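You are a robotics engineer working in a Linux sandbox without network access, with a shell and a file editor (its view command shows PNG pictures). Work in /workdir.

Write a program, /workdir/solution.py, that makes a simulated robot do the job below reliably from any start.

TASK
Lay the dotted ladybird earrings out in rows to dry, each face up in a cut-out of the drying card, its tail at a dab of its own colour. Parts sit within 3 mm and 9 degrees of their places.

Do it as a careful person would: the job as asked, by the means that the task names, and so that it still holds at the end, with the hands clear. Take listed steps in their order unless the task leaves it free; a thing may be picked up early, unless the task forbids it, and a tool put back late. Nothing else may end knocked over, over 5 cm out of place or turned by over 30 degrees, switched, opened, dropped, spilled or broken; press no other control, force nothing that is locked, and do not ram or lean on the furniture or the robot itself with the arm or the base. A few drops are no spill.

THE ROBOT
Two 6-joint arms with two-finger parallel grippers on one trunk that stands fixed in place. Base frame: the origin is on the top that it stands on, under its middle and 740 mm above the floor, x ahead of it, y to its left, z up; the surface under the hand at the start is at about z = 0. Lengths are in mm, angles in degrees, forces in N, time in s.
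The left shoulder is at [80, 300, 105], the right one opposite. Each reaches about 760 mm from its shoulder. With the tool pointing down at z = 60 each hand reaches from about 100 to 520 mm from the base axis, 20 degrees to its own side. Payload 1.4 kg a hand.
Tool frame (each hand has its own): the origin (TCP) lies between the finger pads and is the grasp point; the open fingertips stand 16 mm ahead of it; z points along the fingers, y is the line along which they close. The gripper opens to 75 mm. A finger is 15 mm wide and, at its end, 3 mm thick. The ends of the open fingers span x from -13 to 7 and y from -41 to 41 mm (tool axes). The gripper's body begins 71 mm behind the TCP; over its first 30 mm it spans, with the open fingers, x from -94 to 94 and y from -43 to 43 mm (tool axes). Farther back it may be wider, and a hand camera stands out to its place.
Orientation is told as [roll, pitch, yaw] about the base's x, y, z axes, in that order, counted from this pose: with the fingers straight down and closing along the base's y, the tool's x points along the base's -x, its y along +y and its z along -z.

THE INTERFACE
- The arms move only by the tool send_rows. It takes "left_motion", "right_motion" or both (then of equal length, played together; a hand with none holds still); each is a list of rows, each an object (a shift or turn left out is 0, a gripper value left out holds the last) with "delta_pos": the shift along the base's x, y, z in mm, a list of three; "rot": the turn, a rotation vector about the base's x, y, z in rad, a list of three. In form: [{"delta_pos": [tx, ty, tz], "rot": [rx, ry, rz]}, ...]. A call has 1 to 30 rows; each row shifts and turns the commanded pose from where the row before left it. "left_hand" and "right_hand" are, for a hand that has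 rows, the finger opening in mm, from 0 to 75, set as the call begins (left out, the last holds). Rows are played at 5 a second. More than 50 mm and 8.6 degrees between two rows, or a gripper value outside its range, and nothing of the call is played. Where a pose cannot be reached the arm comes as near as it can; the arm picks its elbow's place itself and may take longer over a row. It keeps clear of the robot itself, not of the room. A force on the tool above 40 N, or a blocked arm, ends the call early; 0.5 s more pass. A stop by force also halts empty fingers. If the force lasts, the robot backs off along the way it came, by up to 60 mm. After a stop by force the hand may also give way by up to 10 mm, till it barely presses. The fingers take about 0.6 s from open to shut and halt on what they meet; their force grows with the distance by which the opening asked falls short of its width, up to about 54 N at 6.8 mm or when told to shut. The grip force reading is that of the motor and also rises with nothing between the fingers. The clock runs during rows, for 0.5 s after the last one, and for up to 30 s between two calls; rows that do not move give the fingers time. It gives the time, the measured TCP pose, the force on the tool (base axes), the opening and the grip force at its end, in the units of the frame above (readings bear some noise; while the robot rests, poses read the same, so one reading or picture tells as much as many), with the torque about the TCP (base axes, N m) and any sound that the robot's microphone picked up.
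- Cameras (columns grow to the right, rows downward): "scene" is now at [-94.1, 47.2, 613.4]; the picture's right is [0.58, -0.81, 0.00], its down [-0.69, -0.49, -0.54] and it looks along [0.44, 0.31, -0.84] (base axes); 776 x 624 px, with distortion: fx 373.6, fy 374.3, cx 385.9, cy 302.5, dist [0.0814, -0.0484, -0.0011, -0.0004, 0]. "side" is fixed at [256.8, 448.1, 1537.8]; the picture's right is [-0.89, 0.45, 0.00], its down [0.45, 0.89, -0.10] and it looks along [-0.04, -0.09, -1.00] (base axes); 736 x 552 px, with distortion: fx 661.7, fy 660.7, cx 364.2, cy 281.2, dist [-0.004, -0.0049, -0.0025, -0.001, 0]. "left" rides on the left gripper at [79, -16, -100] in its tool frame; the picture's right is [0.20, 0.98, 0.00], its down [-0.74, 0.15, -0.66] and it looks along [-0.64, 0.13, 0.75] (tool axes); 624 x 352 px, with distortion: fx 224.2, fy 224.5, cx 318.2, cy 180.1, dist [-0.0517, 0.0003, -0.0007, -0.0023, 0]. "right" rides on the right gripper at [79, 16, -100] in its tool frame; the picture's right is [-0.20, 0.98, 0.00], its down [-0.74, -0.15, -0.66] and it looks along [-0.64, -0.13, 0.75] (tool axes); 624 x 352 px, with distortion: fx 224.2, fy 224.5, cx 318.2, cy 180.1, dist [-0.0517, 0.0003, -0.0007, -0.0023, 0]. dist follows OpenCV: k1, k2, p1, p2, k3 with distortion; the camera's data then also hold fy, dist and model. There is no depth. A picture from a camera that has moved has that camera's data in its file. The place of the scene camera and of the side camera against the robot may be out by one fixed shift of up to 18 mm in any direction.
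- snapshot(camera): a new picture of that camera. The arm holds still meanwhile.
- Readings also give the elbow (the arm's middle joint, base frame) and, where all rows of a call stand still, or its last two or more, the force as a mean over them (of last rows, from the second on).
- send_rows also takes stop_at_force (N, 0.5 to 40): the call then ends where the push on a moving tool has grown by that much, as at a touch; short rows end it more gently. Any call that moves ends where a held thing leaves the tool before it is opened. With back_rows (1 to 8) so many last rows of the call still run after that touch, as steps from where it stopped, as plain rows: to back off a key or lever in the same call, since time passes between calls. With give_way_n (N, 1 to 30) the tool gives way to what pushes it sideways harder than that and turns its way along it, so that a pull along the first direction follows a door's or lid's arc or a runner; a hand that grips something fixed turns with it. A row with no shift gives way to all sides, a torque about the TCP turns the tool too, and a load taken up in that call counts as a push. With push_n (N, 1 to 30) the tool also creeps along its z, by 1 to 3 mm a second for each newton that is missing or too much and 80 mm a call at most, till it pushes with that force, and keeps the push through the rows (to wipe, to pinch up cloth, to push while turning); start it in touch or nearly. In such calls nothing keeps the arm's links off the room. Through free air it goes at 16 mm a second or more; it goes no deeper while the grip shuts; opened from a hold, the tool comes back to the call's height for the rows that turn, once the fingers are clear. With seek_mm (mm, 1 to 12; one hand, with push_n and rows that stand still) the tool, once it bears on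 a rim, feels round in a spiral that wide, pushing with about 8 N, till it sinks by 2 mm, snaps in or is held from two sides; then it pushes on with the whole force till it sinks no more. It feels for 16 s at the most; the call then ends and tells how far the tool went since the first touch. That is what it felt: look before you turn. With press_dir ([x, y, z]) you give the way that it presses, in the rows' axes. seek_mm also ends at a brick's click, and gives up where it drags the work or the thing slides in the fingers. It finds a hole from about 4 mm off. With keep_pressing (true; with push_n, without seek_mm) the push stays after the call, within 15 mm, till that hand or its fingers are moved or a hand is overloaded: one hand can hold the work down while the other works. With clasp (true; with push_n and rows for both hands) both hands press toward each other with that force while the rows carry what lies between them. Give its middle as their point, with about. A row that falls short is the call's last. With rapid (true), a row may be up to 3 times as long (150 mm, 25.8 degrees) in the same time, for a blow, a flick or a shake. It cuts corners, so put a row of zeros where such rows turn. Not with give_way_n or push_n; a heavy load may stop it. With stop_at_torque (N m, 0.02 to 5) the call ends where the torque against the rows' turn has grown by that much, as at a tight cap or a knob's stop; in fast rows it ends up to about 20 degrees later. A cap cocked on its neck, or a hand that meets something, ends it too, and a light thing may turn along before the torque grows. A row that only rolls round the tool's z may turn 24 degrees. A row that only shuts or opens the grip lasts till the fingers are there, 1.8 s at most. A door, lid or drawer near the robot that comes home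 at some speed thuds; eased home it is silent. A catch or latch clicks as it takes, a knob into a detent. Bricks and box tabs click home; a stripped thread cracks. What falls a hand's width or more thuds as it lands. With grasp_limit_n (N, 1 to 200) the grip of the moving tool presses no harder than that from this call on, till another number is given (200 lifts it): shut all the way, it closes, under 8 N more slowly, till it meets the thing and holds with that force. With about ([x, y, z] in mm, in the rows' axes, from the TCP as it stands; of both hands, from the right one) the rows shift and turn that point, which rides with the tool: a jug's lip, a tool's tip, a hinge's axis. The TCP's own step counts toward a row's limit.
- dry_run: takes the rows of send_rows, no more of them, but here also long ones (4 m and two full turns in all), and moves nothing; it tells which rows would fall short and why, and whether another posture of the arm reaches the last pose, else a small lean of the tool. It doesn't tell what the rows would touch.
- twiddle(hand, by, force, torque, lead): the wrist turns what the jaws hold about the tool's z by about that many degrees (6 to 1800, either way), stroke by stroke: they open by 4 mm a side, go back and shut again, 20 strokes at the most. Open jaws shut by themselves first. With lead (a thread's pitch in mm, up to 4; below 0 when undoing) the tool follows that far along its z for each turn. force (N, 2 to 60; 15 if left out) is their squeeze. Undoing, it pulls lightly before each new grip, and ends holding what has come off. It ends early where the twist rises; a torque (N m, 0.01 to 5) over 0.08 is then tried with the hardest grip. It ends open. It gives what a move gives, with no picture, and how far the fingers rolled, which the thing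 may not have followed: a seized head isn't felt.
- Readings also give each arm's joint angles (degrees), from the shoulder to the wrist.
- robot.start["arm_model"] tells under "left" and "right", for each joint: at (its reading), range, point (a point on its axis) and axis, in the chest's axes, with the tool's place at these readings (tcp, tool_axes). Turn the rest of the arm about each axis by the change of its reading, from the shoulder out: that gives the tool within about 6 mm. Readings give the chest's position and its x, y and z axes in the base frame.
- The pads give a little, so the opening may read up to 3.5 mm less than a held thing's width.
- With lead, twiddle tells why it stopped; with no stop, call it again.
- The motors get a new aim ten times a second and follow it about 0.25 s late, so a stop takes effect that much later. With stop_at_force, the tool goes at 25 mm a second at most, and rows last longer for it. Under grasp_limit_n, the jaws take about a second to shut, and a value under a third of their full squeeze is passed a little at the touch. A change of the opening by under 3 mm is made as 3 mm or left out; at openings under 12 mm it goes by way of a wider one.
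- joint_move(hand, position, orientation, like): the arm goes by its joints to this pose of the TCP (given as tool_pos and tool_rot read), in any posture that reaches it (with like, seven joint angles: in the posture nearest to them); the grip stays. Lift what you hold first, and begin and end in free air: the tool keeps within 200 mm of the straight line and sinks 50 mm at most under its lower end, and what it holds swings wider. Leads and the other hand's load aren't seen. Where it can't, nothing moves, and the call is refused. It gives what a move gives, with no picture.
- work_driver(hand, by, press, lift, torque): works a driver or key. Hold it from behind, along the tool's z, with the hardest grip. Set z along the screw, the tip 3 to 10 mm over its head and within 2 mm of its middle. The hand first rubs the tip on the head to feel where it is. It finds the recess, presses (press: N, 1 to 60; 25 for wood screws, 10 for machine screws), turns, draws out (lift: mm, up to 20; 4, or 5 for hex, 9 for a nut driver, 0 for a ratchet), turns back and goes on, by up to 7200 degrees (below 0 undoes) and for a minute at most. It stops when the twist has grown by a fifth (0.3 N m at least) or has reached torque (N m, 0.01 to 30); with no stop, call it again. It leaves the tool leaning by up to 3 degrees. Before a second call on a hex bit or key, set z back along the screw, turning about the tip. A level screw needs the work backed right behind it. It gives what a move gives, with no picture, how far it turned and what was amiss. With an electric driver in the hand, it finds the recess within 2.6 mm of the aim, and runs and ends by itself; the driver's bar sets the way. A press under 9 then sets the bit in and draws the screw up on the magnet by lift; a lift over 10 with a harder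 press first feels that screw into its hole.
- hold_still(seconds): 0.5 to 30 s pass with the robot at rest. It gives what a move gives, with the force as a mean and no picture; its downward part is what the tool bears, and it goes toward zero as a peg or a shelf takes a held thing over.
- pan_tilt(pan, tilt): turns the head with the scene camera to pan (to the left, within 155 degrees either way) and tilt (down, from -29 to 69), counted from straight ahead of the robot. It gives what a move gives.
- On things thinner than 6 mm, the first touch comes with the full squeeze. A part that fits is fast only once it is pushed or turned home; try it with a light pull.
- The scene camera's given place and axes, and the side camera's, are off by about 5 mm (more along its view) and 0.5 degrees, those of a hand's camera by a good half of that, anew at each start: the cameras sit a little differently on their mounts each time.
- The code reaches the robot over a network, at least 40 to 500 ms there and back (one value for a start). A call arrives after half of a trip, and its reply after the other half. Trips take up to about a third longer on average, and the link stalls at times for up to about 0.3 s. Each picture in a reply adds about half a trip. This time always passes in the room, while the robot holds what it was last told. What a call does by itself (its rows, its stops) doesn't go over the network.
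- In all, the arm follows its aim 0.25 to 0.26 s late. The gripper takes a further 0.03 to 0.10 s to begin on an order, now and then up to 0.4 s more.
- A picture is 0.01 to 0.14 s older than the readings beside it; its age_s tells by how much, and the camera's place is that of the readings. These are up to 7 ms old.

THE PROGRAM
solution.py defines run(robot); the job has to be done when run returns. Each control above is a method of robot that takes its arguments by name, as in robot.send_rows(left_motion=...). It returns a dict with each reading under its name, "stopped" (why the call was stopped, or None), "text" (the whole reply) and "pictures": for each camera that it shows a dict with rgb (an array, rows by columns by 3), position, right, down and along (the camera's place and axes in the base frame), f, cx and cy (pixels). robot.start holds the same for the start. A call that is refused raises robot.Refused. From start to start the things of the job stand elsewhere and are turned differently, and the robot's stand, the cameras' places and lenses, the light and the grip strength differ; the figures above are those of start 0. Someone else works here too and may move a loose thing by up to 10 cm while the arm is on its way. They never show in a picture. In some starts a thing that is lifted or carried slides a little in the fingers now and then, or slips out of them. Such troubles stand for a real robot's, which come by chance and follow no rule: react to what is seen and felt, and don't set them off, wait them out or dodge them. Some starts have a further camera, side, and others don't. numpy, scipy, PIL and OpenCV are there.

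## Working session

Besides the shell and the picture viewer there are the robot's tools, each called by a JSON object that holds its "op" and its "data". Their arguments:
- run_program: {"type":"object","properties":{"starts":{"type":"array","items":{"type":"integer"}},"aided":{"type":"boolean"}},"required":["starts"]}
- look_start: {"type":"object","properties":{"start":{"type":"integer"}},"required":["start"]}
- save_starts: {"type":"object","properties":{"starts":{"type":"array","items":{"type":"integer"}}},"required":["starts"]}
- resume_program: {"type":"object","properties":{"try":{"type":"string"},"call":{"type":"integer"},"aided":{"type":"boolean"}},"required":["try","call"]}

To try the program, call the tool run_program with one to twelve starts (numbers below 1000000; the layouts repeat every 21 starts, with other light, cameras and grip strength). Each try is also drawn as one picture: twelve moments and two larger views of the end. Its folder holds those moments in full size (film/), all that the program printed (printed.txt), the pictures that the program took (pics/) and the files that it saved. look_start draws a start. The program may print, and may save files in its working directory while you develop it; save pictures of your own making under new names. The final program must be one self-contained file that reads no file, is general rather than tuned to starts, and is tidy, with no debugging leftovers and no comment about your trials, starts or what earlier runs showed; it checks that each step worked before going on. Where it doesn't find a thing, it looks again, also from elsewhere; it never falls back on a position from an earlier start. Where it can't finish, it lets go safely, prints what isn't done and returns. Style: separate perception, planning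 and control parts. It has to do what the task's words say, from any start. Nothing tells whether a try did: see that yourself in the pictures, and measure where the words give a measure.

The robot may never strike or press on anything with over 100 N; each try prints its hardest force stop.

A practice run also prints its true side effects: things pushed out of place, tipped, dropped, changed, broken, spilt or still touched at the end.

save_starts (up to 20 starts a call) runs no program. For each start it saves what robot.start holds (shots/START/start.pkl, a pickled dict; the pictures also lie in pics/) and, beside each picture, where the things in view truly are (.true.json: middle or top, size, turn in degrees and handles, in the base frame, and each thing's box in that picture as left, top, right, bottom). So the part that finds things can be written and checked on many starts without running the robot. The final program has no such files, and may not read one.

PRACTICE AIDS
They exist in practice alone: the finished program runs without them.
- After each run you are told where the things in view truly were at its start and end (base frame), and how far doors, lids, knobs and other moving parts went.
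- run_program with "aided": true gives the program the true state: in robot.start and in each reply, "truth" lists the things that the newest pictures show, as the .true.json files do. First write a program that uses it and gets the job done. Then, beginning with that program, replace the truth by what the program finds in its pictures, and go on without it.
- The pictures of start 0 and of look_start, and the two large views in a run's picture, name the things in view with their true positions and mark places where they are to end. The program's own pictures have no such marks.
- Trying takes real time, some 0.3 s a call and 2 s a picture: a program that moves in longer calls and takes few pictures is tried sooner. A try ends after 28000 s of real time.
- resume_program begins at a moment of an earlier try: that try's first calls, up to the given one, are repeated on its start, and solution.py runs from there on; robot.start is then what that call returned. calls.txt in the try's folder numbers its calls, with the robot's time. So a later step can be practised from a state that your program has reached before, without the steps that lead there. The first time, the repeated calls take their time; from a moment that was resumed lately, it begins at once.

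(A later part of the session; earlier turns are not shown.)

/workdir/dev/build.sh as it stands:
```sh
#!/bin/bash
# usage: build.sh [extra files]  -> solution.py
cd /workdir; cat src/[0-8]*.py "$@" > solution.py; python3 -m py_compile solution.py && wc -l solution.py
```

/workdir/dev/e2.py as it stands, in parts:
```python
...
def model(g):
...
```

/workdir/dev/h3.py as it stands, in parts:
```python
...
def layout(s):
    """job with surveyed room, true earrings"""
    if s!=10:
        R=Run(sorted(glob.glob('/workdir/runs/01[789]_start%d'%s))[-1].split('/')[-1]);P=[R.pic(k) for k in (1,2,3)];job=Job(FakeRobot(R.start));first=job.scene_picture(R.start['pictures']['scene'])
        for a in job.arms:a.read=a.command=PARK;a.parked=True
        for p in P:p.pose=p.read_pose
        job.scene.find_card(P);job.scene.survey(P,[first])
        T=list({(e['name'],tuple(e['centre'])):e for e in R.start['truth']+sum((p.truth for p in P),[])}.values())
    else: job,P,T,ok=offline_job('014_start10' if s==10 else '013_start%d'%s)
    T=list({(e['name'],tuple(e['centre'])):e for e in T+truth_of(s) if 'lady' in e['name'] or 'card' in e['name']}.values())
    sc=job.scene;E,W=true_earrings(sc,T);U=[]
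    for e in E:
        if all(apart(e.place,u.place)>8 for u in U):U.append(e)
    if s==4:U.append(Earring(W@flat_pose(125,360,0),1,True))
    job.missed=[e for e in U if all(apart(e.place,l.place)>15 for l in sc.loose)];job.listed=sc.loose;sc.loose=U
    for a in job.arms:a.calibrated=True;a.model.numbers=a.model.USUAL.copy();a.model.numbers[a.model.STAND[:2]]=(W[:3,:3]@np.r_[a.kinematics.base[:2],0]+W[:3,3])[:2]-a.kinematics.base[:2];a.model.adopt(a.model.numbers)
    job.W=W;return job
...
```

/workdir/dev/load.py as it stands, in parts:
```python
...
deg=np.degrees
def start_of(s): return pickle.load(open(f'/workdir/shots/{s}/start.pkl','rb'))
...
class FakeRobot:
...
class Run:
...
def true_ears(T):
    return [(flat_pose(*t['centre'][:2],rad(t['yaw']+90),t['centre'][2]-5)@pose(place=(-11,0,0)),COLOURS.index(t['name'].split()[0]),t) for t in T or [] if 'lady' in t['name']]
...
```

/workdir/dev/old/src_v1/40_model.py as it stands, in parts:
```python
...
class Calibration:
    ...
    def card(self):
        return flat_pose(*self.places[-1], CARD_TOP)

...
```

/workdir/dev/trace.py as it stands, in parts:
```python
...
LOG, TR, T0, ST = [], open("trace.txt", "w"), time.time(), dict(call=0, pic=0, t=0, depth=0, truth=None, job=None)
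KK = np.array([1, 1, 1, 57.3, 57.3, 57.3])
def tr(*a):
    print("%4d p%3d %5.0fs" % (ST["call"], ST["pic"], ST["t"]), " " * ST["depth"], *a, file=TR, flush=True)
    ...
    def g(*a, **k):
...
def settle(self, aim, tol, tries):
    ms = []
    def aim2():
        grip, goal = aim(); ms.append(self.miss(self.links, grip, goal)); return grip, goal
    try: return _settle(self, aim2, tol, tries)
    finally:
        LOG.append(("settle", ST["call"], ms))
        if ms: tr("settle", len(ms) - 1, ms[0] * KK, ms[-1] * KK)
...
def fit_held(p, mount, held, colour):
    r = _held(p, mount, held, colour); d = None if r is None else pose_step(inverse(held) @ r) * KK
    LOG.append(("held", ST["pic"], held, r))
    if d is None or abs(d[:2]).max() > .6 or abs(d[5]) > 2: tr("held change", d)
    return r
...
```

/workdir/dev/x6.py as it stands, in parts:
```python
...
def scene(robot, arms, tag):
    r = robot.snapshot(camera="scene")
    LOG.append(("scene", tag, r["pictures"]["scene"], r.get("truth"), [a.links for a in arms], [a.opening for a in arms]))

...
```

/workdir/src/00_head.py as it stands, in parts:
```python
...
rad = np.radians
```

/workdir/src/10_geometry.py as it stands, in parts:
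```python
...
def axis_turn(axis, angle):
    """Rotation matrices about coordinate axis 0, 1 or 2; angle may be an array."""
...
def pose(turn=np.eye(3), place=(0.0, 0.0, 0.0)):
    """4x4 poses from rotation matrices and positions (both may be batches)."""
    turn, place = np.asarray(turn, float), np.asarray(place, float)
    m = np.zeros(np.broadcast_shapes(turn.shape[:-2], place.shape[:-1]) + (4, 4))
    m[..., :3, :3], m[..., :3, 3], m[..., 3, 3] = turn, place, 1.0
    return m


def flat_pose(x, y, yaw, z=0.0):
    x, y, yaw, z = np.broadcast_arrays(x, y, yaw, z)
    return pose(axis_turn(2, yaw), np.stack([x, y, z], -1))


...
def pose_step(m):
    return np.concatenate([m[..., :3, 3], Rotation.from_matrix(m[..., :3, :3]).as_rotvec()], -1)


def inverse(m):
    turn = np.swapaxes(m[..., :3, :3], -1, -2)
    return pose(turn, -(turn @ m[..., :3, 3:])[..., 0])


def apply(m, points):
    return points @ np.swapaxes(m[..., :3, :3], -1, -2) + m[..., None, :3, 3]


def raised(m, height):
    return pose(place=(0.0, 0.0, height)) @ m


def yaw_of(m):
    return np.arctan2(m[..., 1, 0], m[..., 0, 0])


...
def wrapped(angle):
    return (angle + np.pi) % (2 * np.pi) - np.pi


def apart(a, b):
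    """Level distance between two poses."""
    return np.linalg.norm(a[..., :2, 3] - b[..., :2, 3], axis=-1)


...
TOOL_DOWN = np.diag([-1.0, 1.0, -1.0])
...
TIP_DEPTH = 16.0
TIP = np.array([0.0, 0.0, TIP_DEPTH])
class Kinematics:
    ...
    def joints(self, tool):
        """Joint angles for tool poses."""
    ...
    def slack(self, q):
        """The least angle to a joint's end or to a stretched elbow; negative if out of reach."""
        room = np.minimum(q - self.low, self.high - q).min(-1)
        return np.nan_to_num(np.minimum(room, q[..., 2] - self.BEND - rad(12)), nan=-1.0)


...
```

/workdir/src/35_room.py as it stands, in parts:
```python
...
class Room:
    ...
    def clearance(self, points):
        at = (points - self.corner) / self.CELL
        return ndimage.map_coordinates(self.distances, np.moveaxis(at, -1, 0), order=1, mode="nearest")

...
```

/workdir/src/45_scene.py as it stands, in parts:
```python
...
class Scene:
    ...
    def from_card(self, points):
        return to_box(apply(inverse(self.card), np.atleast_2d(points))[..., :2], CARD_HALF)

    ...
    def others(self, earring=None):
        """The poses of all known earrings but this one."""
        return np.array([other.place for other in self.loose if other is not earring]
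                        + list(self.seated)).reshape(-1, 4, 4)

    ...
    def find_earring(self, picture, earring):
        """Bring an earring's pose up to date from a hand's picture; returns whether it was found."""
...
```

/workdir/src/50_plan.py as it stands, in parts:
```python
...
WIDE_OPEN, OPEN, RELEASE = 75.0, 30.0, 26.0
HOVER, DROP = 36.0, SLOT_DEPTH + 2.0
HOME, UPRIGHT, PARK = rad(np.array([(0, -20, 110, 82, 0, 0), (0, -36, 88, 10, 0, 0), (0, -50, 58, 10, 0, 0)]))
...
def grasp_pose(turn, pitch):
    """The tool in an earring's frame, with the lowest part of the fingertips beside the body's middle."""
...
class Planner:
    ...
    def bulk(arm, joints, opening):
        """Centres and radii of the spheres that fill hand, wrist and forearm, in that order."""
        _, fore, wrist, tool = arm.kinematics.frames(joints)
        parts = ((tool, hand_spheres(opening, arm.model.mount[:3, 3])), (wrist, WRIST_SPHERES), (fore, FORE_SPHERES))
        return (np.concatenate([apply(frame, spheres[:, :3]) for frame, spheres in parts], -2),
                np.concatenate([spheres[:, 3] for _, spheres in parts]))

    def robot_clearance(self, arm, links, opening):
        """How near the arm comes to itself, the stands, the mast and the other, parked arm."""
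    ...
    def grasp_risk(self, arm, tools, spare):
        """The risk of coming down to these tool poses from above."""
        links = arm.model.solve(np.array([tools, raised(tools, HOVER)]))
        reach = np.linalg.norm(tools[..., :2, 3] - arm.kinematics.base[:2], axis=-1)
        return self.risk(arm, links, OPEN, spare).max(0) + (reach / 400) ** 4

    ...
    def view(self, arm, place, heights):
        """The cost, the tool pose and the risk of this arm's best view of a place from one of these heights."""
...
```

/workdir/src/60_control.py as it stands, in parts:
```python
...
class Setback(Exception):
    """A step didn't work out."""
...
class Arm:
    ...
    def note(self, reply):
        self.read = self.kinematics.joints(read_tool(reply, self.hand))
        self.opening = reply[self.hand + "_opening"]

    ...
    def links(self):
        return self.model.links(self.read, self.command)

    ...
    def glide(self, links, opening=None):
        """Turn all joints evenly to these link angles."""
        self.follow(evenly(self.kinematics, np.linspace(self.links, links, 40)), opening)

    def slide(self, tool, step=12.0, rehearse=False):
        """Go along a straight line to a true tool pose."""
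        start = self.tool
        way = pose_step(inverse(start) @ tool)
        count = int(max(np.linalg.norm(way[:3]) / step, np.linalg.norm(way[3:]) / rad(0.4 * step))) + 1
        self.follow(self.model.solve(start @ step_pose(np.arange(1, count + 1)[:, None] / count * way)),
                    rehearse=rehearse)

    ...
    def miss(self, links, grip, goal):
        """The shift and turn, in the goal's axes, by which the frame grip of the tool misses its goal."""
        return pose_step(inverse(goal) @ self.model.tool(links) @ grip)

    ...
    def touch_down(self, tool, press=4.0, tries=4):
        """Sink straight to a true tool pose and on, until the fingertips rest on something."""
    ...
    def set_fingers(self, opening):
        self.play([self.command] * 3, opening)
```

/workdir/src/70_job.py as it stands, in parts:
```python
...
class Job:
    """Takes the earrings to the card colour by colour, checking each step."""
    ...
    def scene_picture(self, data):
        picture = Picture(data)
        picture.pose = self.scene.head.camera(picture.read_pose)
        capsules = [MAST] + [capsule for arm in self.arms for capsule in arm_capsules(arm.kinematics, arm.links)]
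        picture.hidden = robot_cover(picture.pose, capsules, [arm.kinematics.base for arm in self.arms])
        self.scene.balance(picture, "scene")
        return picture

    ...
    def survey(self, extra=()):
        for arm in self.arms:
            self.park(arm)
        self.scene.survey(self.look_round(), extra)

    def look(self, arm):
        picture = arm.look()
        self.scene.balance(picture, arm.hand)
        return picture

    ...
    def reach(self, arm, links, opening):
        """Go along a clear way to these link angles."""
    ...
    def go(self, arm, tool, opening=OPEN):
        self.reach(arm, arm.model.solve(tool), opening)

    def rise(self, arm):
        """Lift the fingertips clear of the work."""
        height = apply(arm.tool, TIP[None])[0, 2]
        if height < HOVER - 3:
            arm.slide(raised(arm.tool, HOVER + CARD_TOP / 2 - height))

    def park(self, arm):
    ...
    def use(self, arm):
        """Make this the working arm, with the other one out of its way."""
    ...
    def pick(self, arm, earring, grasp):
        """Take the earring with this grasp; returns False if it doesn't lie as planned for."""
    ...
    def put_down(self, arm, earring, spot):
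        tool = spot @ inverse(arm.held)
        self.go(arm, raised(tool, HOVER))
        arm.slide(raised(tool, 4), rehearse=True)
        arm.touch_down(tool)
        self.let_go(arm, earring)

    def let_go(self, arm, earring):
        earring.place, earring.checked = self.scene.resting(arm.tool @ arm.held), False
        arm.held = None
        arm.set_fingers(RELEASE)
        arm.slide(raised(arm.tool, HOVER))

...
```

```bash
cd /workdir; grep -o "yellow ladybird[^;]*" runs/018_start4/printed.txt | head; ls runs/018_start4; python3 - <<'E'
import pickle,glob,json
exec(open('/workdir/dev/load.py').read())
for s in (4,):
    R=Run('018_start%d'%s);S=set()
    for d in R.info.values():
        for e,c,t in true_ears(d['truth']):
            if c==1 and abs(e[0,3]-125)<30:S.add((*e[:2,3].round().tolist(),round(deg(yaw_of(e)))))
    print(S)
R=Run('018_start8');print('\n'.join(l[:170] for l in R.trace if ('yellow(3' in l or 'yellow(4' in l or 'T[' in l) )[:2500])
E
```

```text
calls.txt
film
film.png
log.pkl
pics
printed.txt
solution.py
trace.txt
{(136.0, 362.0, -170)}
  66 p 18   133s   transfer -> T[left g(0,-13,20) cost 6.0 slot 13 spot False] 0.1s
  92 p 25   167s   transfer -> T[right g(180,0,-20) cost 10.6 slot 1 spot False] 0.3s
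 147 p 41   279s   transfer -> T[right g(180,0,-10) cost 2.1 slot 1 spot False] 0.1s
 188 p 57   323s   transfer -> T[right g(0,13,20) cost 5.2 slot 0 spot False] 0.0s
 217 p 66   365s   transfer -> T[right g(180,0,0) cost 1.2 slot 12 spot False] 0.0s
 264 p 82   436s   transfer -> T[left g(180,0,0) cost 5.0 slot None spot (260 140 0 24°)] 0.4s
 286 p 86   468s   transfer -> T[left g(0,0,0) cost 0.3 slot 15 spot False] 0.1s
 309 p 93   502s   inspect yellow(342 250 0 0°) h0
 312 p 94   506s    find_earring -> True yellow(340 249 0 -75°)c h0 0.2s
 312 p 94   506s   transfer -> T[left g(0,0,0) cost 0.4 slot 14 spot False] 0.1s
 312 p 94   506s   pick left yellow(340 249 0 -75°)c h0 (0 0 16 180°)
 315 p 95   510s    find_earring -> True yellow(340 249 0 -76°)c h0 0.2s
 323 p 97   520s   seat left yellow(340 249 0 -76°) h1 14
 340 p104   538s   inspect yellow(380 165 0 0°) h0
 343 p105   542s    find_earring -> True yellow(377 164 0 -68°)c h0 0.3s
 343 p105   542s   transfer -> T[left g(0,26,-20) cost 10.4 slot None spot (260 140 0 -72°)] 0.4s
 343 p105   542s   pick left yellow(377 164 0 -68°)c h0 (-1 -1 17 -154°)
 346 p106   548s    find_earring -> True yellow(378 165 0 -69°)c h0 0.3s
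 354 p108   557s   put_down left yellow(378 165 0 -69°) h1 (260 140 0 -72°)
 365 p109   572s   transfer -> T[left g(0,0,0) cost 1.0 slot 3 spot False] 0.0s
 423 p130   651s   inspect yellow(35 190 0 -93°) h0
 438 p134   686s    find_earring -> True yellow(34 189 0 -94°)c h0 0.2s
 438 p134   686s   transfer -> T[left g(0,13,10) cost 16.2 slot None spot (220 160 0 -48°)] 0.3s
 438 p134   686s   pick left yellow(34 189 0 -94°)c h0 (-0 -0 17 -167°)
 441 p135   691s   transfer -> T[right g(180,26,-10) cost 10.9 slot 2 spot False] 0.4s
 453 p138   722s   transfer -> T[right g(180,26,-10) cost 7.9 slot 2 spot False] 0.0s
 477 p145   754s   transfer -> T[right g(180,0,0) cost 0.5 slot 5 spot False] 0.1s
 522 p162   811s   transfer -> T[right g(180,0,-20) cost 6.0 slot 4 spot False] 0.4s
 566 p175   888s   transfer -> T[left g(0,-13,10) cost 12.7 slot 9 spot False] 0.0s
 599 p187   927s   transfer -> T[left g(0,0,20) cost 7.0 slot None spot (180 220 0 72°)] 0.5s
 622 p191   960s   transfer -> T[left g(0,0,0) cost 1.2 slot 8 spot False] 0.0s
 655 p202  1004s   transfer -> T[left g(0,13,10) cost 2.2 slot 7 spot False] 0.1
```

```bash
cd /workdir; awk '$1>=420 && $1<=480' runs/018_start8/trace.txt | cut -c1-220; python3 - <<'E'
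exec(open('/workdir/dev/load.py').read())
R=Run('018_start8');last=None
for i,d in R.info.items():
    for e,c,t in true_ears(d['truth']):
        if c==1 and e[0,3]<150 and 100<e[1,3]<300:
            k=(*e[:3,3].round().tolist(),round(deg(yaw_of(e))))
            if k!=last:print(i,k);last=k
E
```

```text
 423 p130   651s   inspect yellow(35 190 0 -93°) h0
 423 p130   651s    survey
 427 p130   664s     look_round
 433 p133   670s     card (243 5 10 -98°) dabs rryyggwwggwwrryy walls [ inf 435.] loose 9 g185,222 g390,-402 g150,-155 w252,365 g112,192 w338,162 w325,-362 w415,-180 y35,190
 438 p134   686s    find_earring -> True yellow(34 189 0 -94°)c h0 0.2s
 438 p134   686s   transfer -> T[left g(0,13,10) cost 16.2 slot None spot (220 160 0 -48°)] 0.3s
 438 p134   686s   pick left yellow(34 189 0 -94°)c h0 (-0 -0 17 -167°)
 441 p135   691s    find_earring -> True yellow(-14 137 0 -92°)c h0 0.4s
 441 p135   691s   transfer -> T[right g(180,26,-10) cost 10.9 slot 2 spot False] 0.4s
 441 p135   691s   survey
 445 p135   705s    look_round
 451 p138   711s    card (243 5 10 -98°) dabs rryyggwwggwwrryy walls [ inf 435.] loose 9 g185,222 g390,-402 g150,-155 w252,365 g112,192 w338,162 w325,-362 w415,-180 y-14,137
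 453 p138   722s   transfer -> T[right g(180,26,-10) cost 7.9 slot 2 spot False] 0.0s
 453 p138   722s   pick right yellow(-14 137 0 -92°)c h0 (-0 -0 17 26°)
 456 p139   728s    find_earring -> True yellow(-14 140 0 -91°)c h0 0.2s
 459 p139   732s    settle 1 [-2.   -1.21  1.84  0.06  0.4   0.29] [ 0.07  0.2   1.81  0.3  -0.04  0.  ]
 465 p141   739s   seat right yellow(-14 140 0 -91°) h1 2
 471 p143   747s    settle 0 [-0.24  0.32  0.08  0.03 -0.36  0.11] [-0.24  0.32  0.08  0.03 -0.36  0.11]
 474 p144   751s    is_seated -> True 0.1s
 474 p144   751s  lay_out 2
 474 p144   751s   inspect green(150 -155 0 0°) h0
 477 p145   754s    find_earring -> True green(148 -154 0 136°)c h0 0.3s
 477 p145   754s   transfer -> T[right g(180,0,0) cost 0.5 slot 5 spot False] 0.1s
 477 p145   754s   pick right green(148 -154 0 136°)c h0 (0 0 16 -0°)
0 (44.0, 183.0, 0.0, -94)
135 (-5.0, 132.0, 0.0, -92)
141 (-4.0, 132.0, 30.0, -91)
```

```bash
cd /workdir; sed -i 's/flat_pose(125,360,0)/flat_pose(136,362,rad(-170))/' dev/h3.py; cat > dev/h5.py <<'E'
exec(open('/workdir/dev/load.py').read())
job=Job(FakeRobot(start_of(15)));pl=job.planner
cases=[(123,-336,-3),(44,183,-94),(-14,343,66),(136,362,-170),(147,303,83),(116,217,13),(20,422,85),(73,-7,-14),(-62,408,39),(159,315,29)]
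def best(c,leans,opening,off=(0,),z=0,pitches=(-45,-38,-29,-20,-10,0,10,20,29,33)):
    e,p,l,o=(g.ravel() for g in np.meshgrid(np.arange(0,360,10),pitches,leans,off));G=grasp_pose(rad(e),rad(p))
    G=G@pose(place=TIP)@pose(axis_turn(0,rad(l)))@pose(place=-TIP);G=pose(place=np.c_[o,0*l,z+(opening/2+2.6)*np.abs(np.sin(rad(l)))])@G
    T=flat_pose(*c[:2],rad(c[2]))@G;out=[]
    for a in job.arms:
        q=a.kinematics.joints(np.array([T,raised(T,25)]));ok=(a.kinematics.slack(q)>rad(5)).all(0);cl=np.full(len(T),-99.)
        if ok.any():
            cen,rr=pl.bulk(a,q[0,ok],opening);low=(cen[...,2]-rr)[:,8:].min(1)
            cl[ok]=np.where(low>4,np.minimum(pl.robot_clearance(a,q[0,ok],opening),pl.robot_clearance(a,q[1,ok],opening)),-99)
        out.append(cl)
    out=np.array(out);h,i=np.unravel_index(out.argmax(),out.shape);return '%s(%d,%d,%d) %.0f'%('LR'[h],e[i],p[i],l[i],out.max())
for c in cases:
    print(c,'| flat',best(c,(0,),28),'| off4',best(c,(0,),28,(-4,0,4)),'| l10',best(c,(0,10,-10),28),'| l15',best(c,(0,15,-15),28),'| drag',best(c,(0,15,-15,30,-30,42,-42),0,z=9),'| hook',best(c,(0,15,-15),0,(24,)))
E
python3 dev/h5.py
```

```text
(123, -336, -3) | flat R(300,33,0) -3 | off4 R(300,33,0) 1 | l10 R(320,33,10) 1 | l15 R(40,29,-15) 3 | drag R(270,20,42) 16 | hook R(290,29,15) 37
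(44, 183, -94) | flat R(150,-45,0) -1 | off4 R(150,-45,0) 2 | l10 R(150,-45,0) -1 | l15 L(340,20,15) -1 | drag R(80,20,-42) 5 | hook R(260,-38,15) 27
(-14, 343, 66) | flat L(160,33,0) 4 | off4 L(160,33,0) 5 | l10 L(170,33,-10) 5 | l15 L(20,20,15) 10 | drag L(10,20,42) 27 | hook L(10,10,15) 12
(136, 362, -170) | flat L(230,33,0) 13 | off4 L(230,33,0) 16 | l10 L(140,29,10) 17 | l15 L(150,29,15) 20 | drag L(260,0,-42) 29 | hook L(250,20,-15) 4
(147, 303, 83) | flat L(330,33,0) 20 | off4 L(330,33,0) 20 | l10 L(320,33,-10) 26 | l15 L(310,29,-15) 28 | drag L(0,20,-42) 39 | hook L(340,29,-15) 39
(116, 217, 13) | flat L(330,0,0) 8 | off4 L(330,10,0) 10 | l10 R(160,-45,10) 8 | l15 R(160,-45,15) 9 | drag L(240,-10,42) 11 | hook R(90,-45,-15) 31
(20, 422, 85) | flat L(40,33,0) 16 | off4 L(40,33,0) 19 | l10 L(40,33,0) 16 | l15 L(40,33,0) 16 | drag L(140,20,-42) 20 | hook L(300,-29,15) 38
(73, -7, -14) | flat R(190,-45,0) 15 | off4 R(10,33,0) 17 | l10 R(190,-45,0) 15 | l15 R(180,-45,-15) 15 | drag R(100,-45,-42) 18 | hook L(280,-45,15) 41
(-62, 408, 39) | flat L(160,-10,0) 52 | off4 L(110,33,0) 57 | l10 L(120,33,-10) 69 | l15 L(130,29,-15) 76 | drag L(30,20,30) 81 | hook L(30,29,15) 68
(159, 315, 29) | flat L(30,33,0) 31 | off4 L(30,33,0) 33 | l10 L(20,33,-10) 37 | l15 L(20,29,-15) 38 | drag L(40,10,-42) 49 | hook L(30,29,-15) 66
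```

```bash
cd /workdir; cat > dev/x8.py <<'E'

def tip_pose(turn, pitch, lean, x, z):
    axes = axis_turn(2, turn) @ axis_turn(1, pitch) @ axis_turn(0, lean) @ TOOL_DOWN
    corners = np.array([(a, b, TIP_DEPTH) for a in (-6.2, 6.0) for b in (-3, 3)]) @ axes.T
    w = np.exp(-(corners[:, 2] - corners[:, 2].min()) / 1.0); low = w @ corners / w.sum()
    return pose(axes, np.array([x - low[0], -low[1], z - corners[:, 2].min()]))

def true_of(e, job):
    T = ST["truth"] or []; c = [(t["centre"], t["yaw"], t["tilt"]) for t in T if "lady" in t["name"] and np.hypot(*(np.array(t["centre"][:2]) - apply(e.place, np.array([[11., 0, 0]]))[0, :2])) < 25]
    return c[0] if c else None

def drag(self, arm, e, grip, shift, press):
    self.go(arm, raised(e.place @ grip, HOVER))
    if not self.scene.find_earring(self.look(arm), e): raise Setback("lost")
    place = e.place; arm.set_fingers(0.0)
    arm.slide(raised(place @ grip, 4), rehearse=True)
    arm.settle(lambda: (inverse(grip), raised(place, 4)), self.PICK_TOLERANCE, 6)
    arm.touch_down(place @ grip)
    start = arm.tool; tr("contact", arm.miss(arm.links, inverse(grip), place) * KK)
    self.look(arm)
    lag = arm.lag.copy()
    arm.slide(raised(start, -press), 6.0); arm.lag = lag.copy()
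    arm.slide(pose(place=(*shift, -press)) @ start, 5.0); arm.lag = lag.copy()
    got = (arm.tool - start)[:3, 3]
    arm.slide(raised(arm.tool, HOVER)); arm.set_fingers(OPEN)
    e.place = pose(place=(*got[:2], 0)) @ place; want = e.place
    ok = self.scene.find_earring(self.look(arm), e)
    return ok, got, pose_step(inverse(want) @ e.place) * KK, (e.place - place)[:2, 3]

def trial(self, arm, e, rng, kind):
    pl = self.planner; sc = self.scene
    for _ in range(300):
        if kind in ("hook", "dome"):
            a = (rad(rng.uniform(0, 360)), rad(rng.choice([0, 20, 29, -20, -35])), rad(rng.choice([0, 15, -15] if kind == "hook" else [0, 30, -30, 42, -42])))
            grip = tip_pose(*a, *((23, 0) if kind == "hook" else (0, 9.5)))
            way = yaw_of(e.place) + rad(rng.uniform(-50, 50)) if kind == "hook" else rng.uniform(0, 6.28)
            shift = 45 * np.array([np.cos(way), np.sin(way)]); end = pose(place=(*shift, 0)) @ e.place
            P = apply(end, np.array([[0, 0, 0], [30., 0, 0]]))
            if sc.from_card(P).min() < 22 or cdist(P, sc.others(e)[:, :3, 3]).min() < 40 or sc.room.clearance(P).min() < 30: continue
            if pl.grasp_risk(arm, np.array([e.place @ grip, end @ grip]), e).max() < 7: break
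        else:
            a = (rad(rng.choice([0, 180]) + rng.choice([52, -52, 65, -65, 78, -78, 90] if kind == "skew" else [0, 13, -26, 39, 65])), rad(rng.choice([0, 20, 29, -20] if kind == "skew" else [-38, -45])))
            grip = grasp_pose(*a)
            if pl.grasp_risk(arm, (e.place @ grip)[None], e).max() < 9: break
    else: return
    a = np.degrees(a).round().tolist(); before = e.place
    if kind in ("hook", "dome"):
        press = float(rng.choice([2, 5]))
        r = drag(self, arm, e, grip, shift, press); tr("RESULT", kind, a, "way", round(np.degrees(wrapped(way - yaw_of(before)))), "press", press, r[0], "tool", r[1], "moved %.0f" % np.linalg.norm(r[3]), "off", r[2][[0, 1, 5]])
    else:
        if not self.pick(arm, e, grip): return tr("RESULT", kind, a, "moved")
        op, h = arm.opening, arm.held; tt = [(t["centre"][2], t["tilt"]) for t in ST["truth"] if "lady" in t["name"] and t["centre"][2] > 20]
        self.put_down(arm, e, before); ok = sc.find_earring(self.look(arm), e)
        tr("RESULT", kind, a, "op", op, "true", tt, "held", (pose_step(grip @ h) * KK)[[0, 1, 2, 5]], ok, (pose_step(inverse(before) @ e.place) * KK)[[0, 1, 5]])

def short_test(robot, arm):
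    k = arm.kinematics
    q = k.joints(pose(axis_turn(1, rad(20)) @ TOOL_DOWN, (k.base[0] + 110, k.base[1] * 1.25, 55)))
    def send(tag, rows):
        r = robot.send_rows(**{arm.hand + "_motion": rows}); arm.note(r)
        tr("SHORT", tag, r[arm.hand + "_tool_pos"], r[arm.hand + "_tool_rot"], r["stopped"], [l for l in r["text"].split("\n") if "reach" in l or "command" in l])
    arm.glide(q); z = [{"delta_pos": [0, 0, 0]}] * 3
    send("rest", z); send("in 70", [{"delta_pos": [-7, 0, 0]}] * 10 + z); send("stay", z); send("out 70", [{"delta_pos": [7, 0, 0]}] * 10 + z)
    send("in-out 70", [{"delta_pos": [-7, 0, 0]}] * 10 + [{"delta_pos": [7, 0, 0]}] * 10 + z)

def rise_with(self, arm, earring):
    if not 12 < arm.opening < 25: raise Setback("the fingers didn't close on the earring %s" % arm.opening)
    arm.slide(raised(arm.tool, HOVER))
    held = fit_held(self.look(arm), arm.model.mount, arm.held, earring.colour)
    if held is not None: arm.held = held
Job.rise_with = rise_with
RELEASE = 30.
def work(self):
    first = self.scene_picture(self.robot.start["pictures"]["scene"])
    for arm in self.arms:
        arm.glide(np.r_[arm.links[0], HOME[1:]], OPEN); arm.glide(HOME); arm.park()
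    self.survey([first])
    arm = min(self.arms, key=lambda arm: apart(pose(place=arm.kinematics.base), self.scene.card)); self.use(arm)
    rng = np.random.default_rng(int(abs(self.scene.card[0, 3]) * 100)); n = 0
    E = sorted(self.scene.loose, key=lambda e: abs(np.linalg.norm(e.place[:2, 3] - arm.kinematics.base[:2]) - 280))[:5]
    for kind in ("hook", "dome", "skew", "steep", "hook", "dome"):
        for e in E:
            if ST["call"] > 520 or e not in self.scene.loose: continue
            try:
                if not e.checked:
                    self.go(arm, self.planner.view(arm, e.place[:3, 3], self.VIEW_HEIGHTS[0])[1]); self.scene.find_earring(self.look(arm), e)
                if e.checked: trial(self, arm, e, rng, kind)
            except Setback as s:
                tr("RESULT", kind, "SETBACK", s); e.checked = False
                if arm.held is not None: self.let_go(arm, e)
                self.rise(arm); arm.set_fingers(OPEN)
    self.reach(arm, HOME, OPEN); short_test(self.robot, arm)
Job.work = work
E
dev/build.sh dev/trace.py dev/x8.py
```

```text
2212 solution.py
```

{"op": "run_program", "data": {"starts": [13,16,18,2], "aided": true}}

```text
start 13: the program ran to its end; ended at 875 s after 540 calls; force stops 0; side effects: none; picture: runs/020_start13/film.png
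truly, at the start (base frame, mm): drying card middle [247.0, 361.0, 6.0], turned -89.0 degrees; red ladybird earring middle [157.0, 130.0, 5.0], turned -138.0 degrees; red ladybird earring middle [242.0, 89.0, 5.0], turned 56.0 degrees; yellow ladybird earring middle [339.0, 678.0, 5.0], turned -135.0 degrees; yellow ladybird earring middle [111.0, 607.0, 5.0], turned 133.0 degrees; green ladybird earring middle [88.0, 86.0, 5.0], turned 86.0 degrees; green ladybird earring middle [241.0, 627.0, 5.0], turned -100.0 degrees; white ladybird earring middle [324.0, 114.0, 5.0], turned 1.0 degrees; white ladybird earring middle [439.0, 630.0, 5.0], turned -52.0 degrees; green ladybird earring middle [475.0, 45.0, 5.0], turned -163.0 degrees; green ladybird earring middle [189.0, 577.0, 5.0], turned -172.0 degrees; white ladybird earring middle [399.0, 38.0, 5.0], turned -106.0 degrees; white ladybird earring middle [369.0, 569.0, 5.0], turned -63.0 degrees; red ladybird earring middle [278.0, 11.0, 5.0], turned 76.0 degrees; red ladybird earring middle [406.0, 196.0, 5.0], turned 73.0 degrees; yellow ladybird earring middle [396.0, 408.0, 5.0], turned -101.0 degrees
truly, at the end (base frame, mm): drying card middle [265.0, 302.0, 6.0], turned -89.0 degrees; red ladybird earring middle [157.0, 130.0, 5.0], turned -138.0 degrees; red ladybird earring middle [190.0, 87.0, 5.0], turned 95.0 degrees; yellow ladybird earring middle [339.0, 678.0, 5.0], turned -135.0 degrees; yellow ladybird earring middle [95.0, 574.0, 5.0], turned 129.0 degrees; green ladybird earring middle [88.0, 86.0, 5.0], turned 86.0 degrees; green ladybird earring middle [241.0, 627.0, 5.0], turned -100.0 degrees; white ladybird earring middle [324.0, 112.0, 5.0], turned 0.0 degrees; white ladybird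 earring middle [439.0, 630.0, 5.0], turned -52.0 degrees; green ladybird earring middle [475.0, 45.0, 5.0], turned -163.0 degrees; green ladybird earring middle [191.0, 560.0, 5.0], turned -166.0 degrees; white ladybird earring middle [399.0, 38.0, 5.0], turned -106.0 degrees; white ladybird earring middle [369.0, 569.0, 5.0], turned -63.0 degrees; red ladybird earring middle [278.0, 11.0, 5.0], turned 76.0 degrees; red ladybird earring middle [406.0, 196.0, 5.0], turned 73.0 degrees; yellow ladybird earring middle [388.0, 401.0, 5.0], turned -160.0 degrees
Not done: no earring was seated at these dabs: red, red, yellow, yellow, green, green, white, white, green, green, white, white, red, red, yellow, yellow
calls 540 pics 119 real 568 s cpu 41 {'pick': 12, 'seat': 0, 'put_down': 4, 'empty_hand': 0, 'search': 0, 'calibrate': 2}

start 16: the program ran to its end; ended at 882 s after 513 calls; force stops 0; side effects: none; picture: runs/020_start16/film.png
truly, at the start (base frame, mm): drying card middle [297.0, -28.0, 6.0], turned -91.0 degrees; red ladybird earring middle [155.0, -121.0, 5.0], turned -93.0 degrees; red ladybird earring middle [226.0, -305.0, 5.0], turned -148.0 degrees; yellow ladybird earring middle [342.0, 305.0, 5.0], turned 108.0 degrees; yellow ladybird earring middle [218.0, 232.0, 5.0], turned 24.0 degrees; green ladybird earring middle [86.0, -141.0, 5.0], turned 47.0 degrees; green ladybird earring middle [342.0, 251.0, 5.0], turned -76.0 degrees; white ladybird earring middle [442.0, -202.0, 5.0], turned 127.0 degrees; white ladybird earring middle [480.0, 316.0, 5.0], turned -41.0 degrees; green ladybird earring middle [377.0, -317.0, 5.0], turned -148.0 degrees; green ladybird earring middle [134.0, 6.0, 5.0], turned -93.0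 degrees; white ladybird earring middle [496.0, -303.0, 5.0], turned 94.0 degrees; white ladybird earring middle [367.0, 167.0, 5.0], turned -46.0 degrees; red ladybird earring middle [215.0, -361.0, 5.0], turned -67.0 degrees; red ladybird earring middle [373.0, -241.0, 5.0], turned -103.0 degrees; yellow ladybird earring middle [432.0, 160.0, 5.0], turned -151.0 degrees
truly, at the end (base frame, mm): drying card middle [297.0, -28.0, 6.0], turned -91.0 degrees; red ladybird earring middle [159.0, -113.0, 5.0], turned -90.0 degrees; red ladybird earring middle [265.0, -352.0, 5.0], turned -126.0 degrees; yellow ladybird earring middle [342.0, 305.0, 5.0], turned 108.0 degrees; yellow ladybird earring middle [218.0, 232.0, 5.0], turned 24.0 degrees; green ladybird earring middle [86.0, -141.0, 5.0], turned 47.0 degrees; green ladybird earring middle [342.0, 251.0, 5.0], turned -76.0 degrees; white ladybird earring middle [442.0, -202.0, 5.0], turned 127.0 degrees; white ladybird earring middle [480.0, 316.0, 5.0], turned -41.0 degrees; green ladybird earring middle [391.0, -330.0, 5.0], turned -150.0 degrees; green ladybird earring middle [172.0, 8.0, 5.0], turned 24.0 degrees; white ladybird earring middle [496.0, -303.0, 5.0], turned 94.0 degrees; white ladybird earring middle [367.0, 167.0, 5.0], turned -46.0 degrees; red ladybird earring middle [215.0, -361.0, 5.0], turned -67.0 degrees; red ladybird earring middle [411.0, -253.0, 5.0], turned -105.0 degrees; yellow ladybird earring middle [432.0, 160.0, 5.0], turned -151.0 degrees
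Not done: no earring was seated at these dabs: red, red, yellow, yellow, green, green, white, white, green, green, white, white, red, red, yellow, yellow
calls 513 pics 109 real 557 s cpu 33 {'pick': 13, 'seat': 0, 'put_down': 5, 'empty_hand': 0, 'search': 0, 'calibrate': 1}

start 18: the program ran to its end; ended at 870 s after 539 calls; force stops 1, the hardest at 40 N; side effects: none; picture: runs/020_start18/film.png
truly, at the start (base frame, mm): drying card middle [332.0, -28.0, 6.0], turned -87.0 degrees; red ladybird earring middle [275.0, -233.0, 5.0], turned 90.0 degrees; red ladybird earring middle [224.0, -278.0, 5.0], turned 127.0 degrees; yellow ladybird earring middle [329.0, 283.0, 5.0], turned 29.0 degrees; yellow ladybird earring middle [225.0, 233.0, 5.0], turned -168.0 degrees; green ladybird earring middle [175.0, -204.0, 5.0], turned -167.0 degrees; green ladybird earring middle [326.0, 227.0, 5.0], turned -95.0 degrees; white ladybird earring middle [422.0, -231.0, 5.0], turned -56.0 degrees; white ladybird earring middle [439.0, 288.0, 5.0], turned -142.0 degrees; green ladybird earring middle [444.0, -372.0, 5.0], turned 67.0 degrees; green ladybird earring middle [112.0, 105.0, 5.0], turned 4.0 degrees; white ladybird earring middle [414.0, -280.0, 5.0], turned -87.0 degrees; white ladybird earring middle [390.0, 167.0, 5.0], turned 77.0 degrees; red ladybird earring middle [378.0, -346.0, 5.0], turned -69.0 degrees; red ladybird earring middle [346.0, -240.0, 5.0], turned 86.0 degrees; yellow ladybird earring middle [465.0, 223.0, 5.0], turned 29.0 degrees
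truly, at the end (base frame, mm): drying card middle [332.0, -28.0, 6.0], turned -87.0 degrees; red ladybird earring middle [285.0, -231.0, 5.0], turned 82.0 degrees; red ladybird earring middle [224.0, -278.0, 5.0], turned 127.0 degrees; yellow ladybird earring middle [329.0, 283.0, 5.0], turned 29.0 degrees; yellow ladybird earring middle [225.0, 233.0, 5.0], turned -168.0 degrees; green ladybird earring middle [175.0, -204.0, 5.0], turned -167.0 degrees; green ladybird earring middle [326.0, 227.0, 5.0], turned -95.0 degrees; white ladybird earring middle [422.0, -231.0, 5.0], turned -56.0 degrees; white ladybird earring middle [439.0, 288.0, 5.0], turned -142.0 degrees; green ladybird earring middle [444.0, -372.0, 5.0], turned 67.0 degrees; green ladybird earring middle [112.0, 105.0, 5.0], turned 4.0 degrees; white ladybird earring middle [413.0, -288.0, 5.0], turned -32.0 degrees; white ladybird earring middle [390.0, 167.0, 5.0], turned 77.0 degrees; red ladybird earring middle [423.0, -341.0, 5.0], turned -69.0 degrees; red ladybird earring middle [327.0, -269.0, 5.0], turned 98.0 degrees; yellow ladybird earring middle [465.0, 223.0, 5.0], turned 29.0 degrees
Not done: no earring was seated at these dabs: red, red, yellow, yellow, green, green, white, white, green, green, white, white, red, red, yellow, yellow
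calls 539 pics 110 real 553 s cpu 33 {'pick': 11, 'seat': 0, 'put_down': 7, 'empty_hand': 0, 'search': 0, 'calibrate': 1}

start 2: the program ran to its end; ended at 909 s after 537 calls; force stops 0; side effects: none; picture: runs/020_start2/film.png
truly, at the start (base frame, mm): drying card middle [276.0, 6.0, 6.0], turned -87.0 degrees; red ladybird earring middle [281.0, -232.0, 5.0], turned -156.0 degrees; red ladybird earring middle [201.0, -222.0, 5.0], turned -40.0 degrees; yellow ladybird earring middle [314.0, 313.0, 5.0], turned -143.0 degrees; yellow ladybird earring middle [187.0, 252.0, 5.0], turned -157.0 degrees; green ladybird earring middle [91.0, -131.0, 5.0], turned -41.0 degrees; green ladybird earring middle [295.0, 420.0, 5.0], turned 77.0 degrees; white ladybird earring middle [429.0, -121.0, 5.0], turned -32.0 degrees; white ladybird earring middle [418.0, 248.0, 5.0], turned -78.0 degrees; green ladybird earring middle [476.0, -268.0, 5.0], turned -116.0 degrees; green ladybird earring middle [-29.0, 129.0, 5.0], turned 21.0 degrees; white ladybird earring middle [372.0, -310.0, 5.0], turned -89.0 degrees; white ladybird earring middle [338.0, 230.0, 5.0], turned 7.0 degrees; red ladybird earring middle [195.0, -295.0, 5.0], turned -110.0 degrees; red ladybird earring middle [388.0, -233.0, 5.0], turned 36.0 degrees; yellow ladybird earring middle [436.0, 31.0, 5.0], turned 144.0 degrees
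truly, at the end (base frame, mm): drying card middle [209.0, 52.0, 6.0], turned -85.0 degrees; red ladybird earring middle [281.0, -232.0, 5.0], turned -156.0 degrees; red ladybird earring middle [201.0, -222.0, 5.0], turned -40.0 degrees; yellow ladybird earring middle [353.0, 293.0, 5.0], turned -120.0 degrees; yellow ladybird earring middle [187.0, 252.0, 5.0], turned -157.0 degrees; green ladybird earring middle [91.0, -131.0, 5.0], turned -41.0 degrees; green ladybird earring middle [262.0, 437.0, 5.0], turned 70.0 degrees; white ladybird earring middle [429.0, -121.0, 5.0], turned -32.0 degrees; white ladybird earring middle [452.0, 271.0, 5.0], turned -20.0 degrees; green ladybird earring middle [476.0, -268.0, 5.0], turned -116.0 degrees; green ladybird earring middle [-29.0, 129.0, 5.0], turned 21.0 degrees; white ladybird earring middle [372.0, -310.0, 5.0], turned -89.0 degrees; white ladybird earring middle [321.0, 260.0, 5.0], turned 28.0 degrees; red ladybird earring middle [195.0, -295.0, 5.0], turned -110.0 degrees; red ladybird earring middle [388.0, -233.0, 5.0], turned 36.0 degrees; yellow ladybird earring middle [436.0, 31.0, 5.0], turned 144.0 degrees
Not done: no earring was seated at these dabs: red, red, yellow, yellow, green, green, white, white, green, green, white, white, red, red, yellow, yellow
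calls 537 pics 114 real 583 s cpu 39 {'pick': 11, 'seat': 0, 'put_down': 7, 'empty_hand': 0, 'search': 0, 'calibrate': 2}
```

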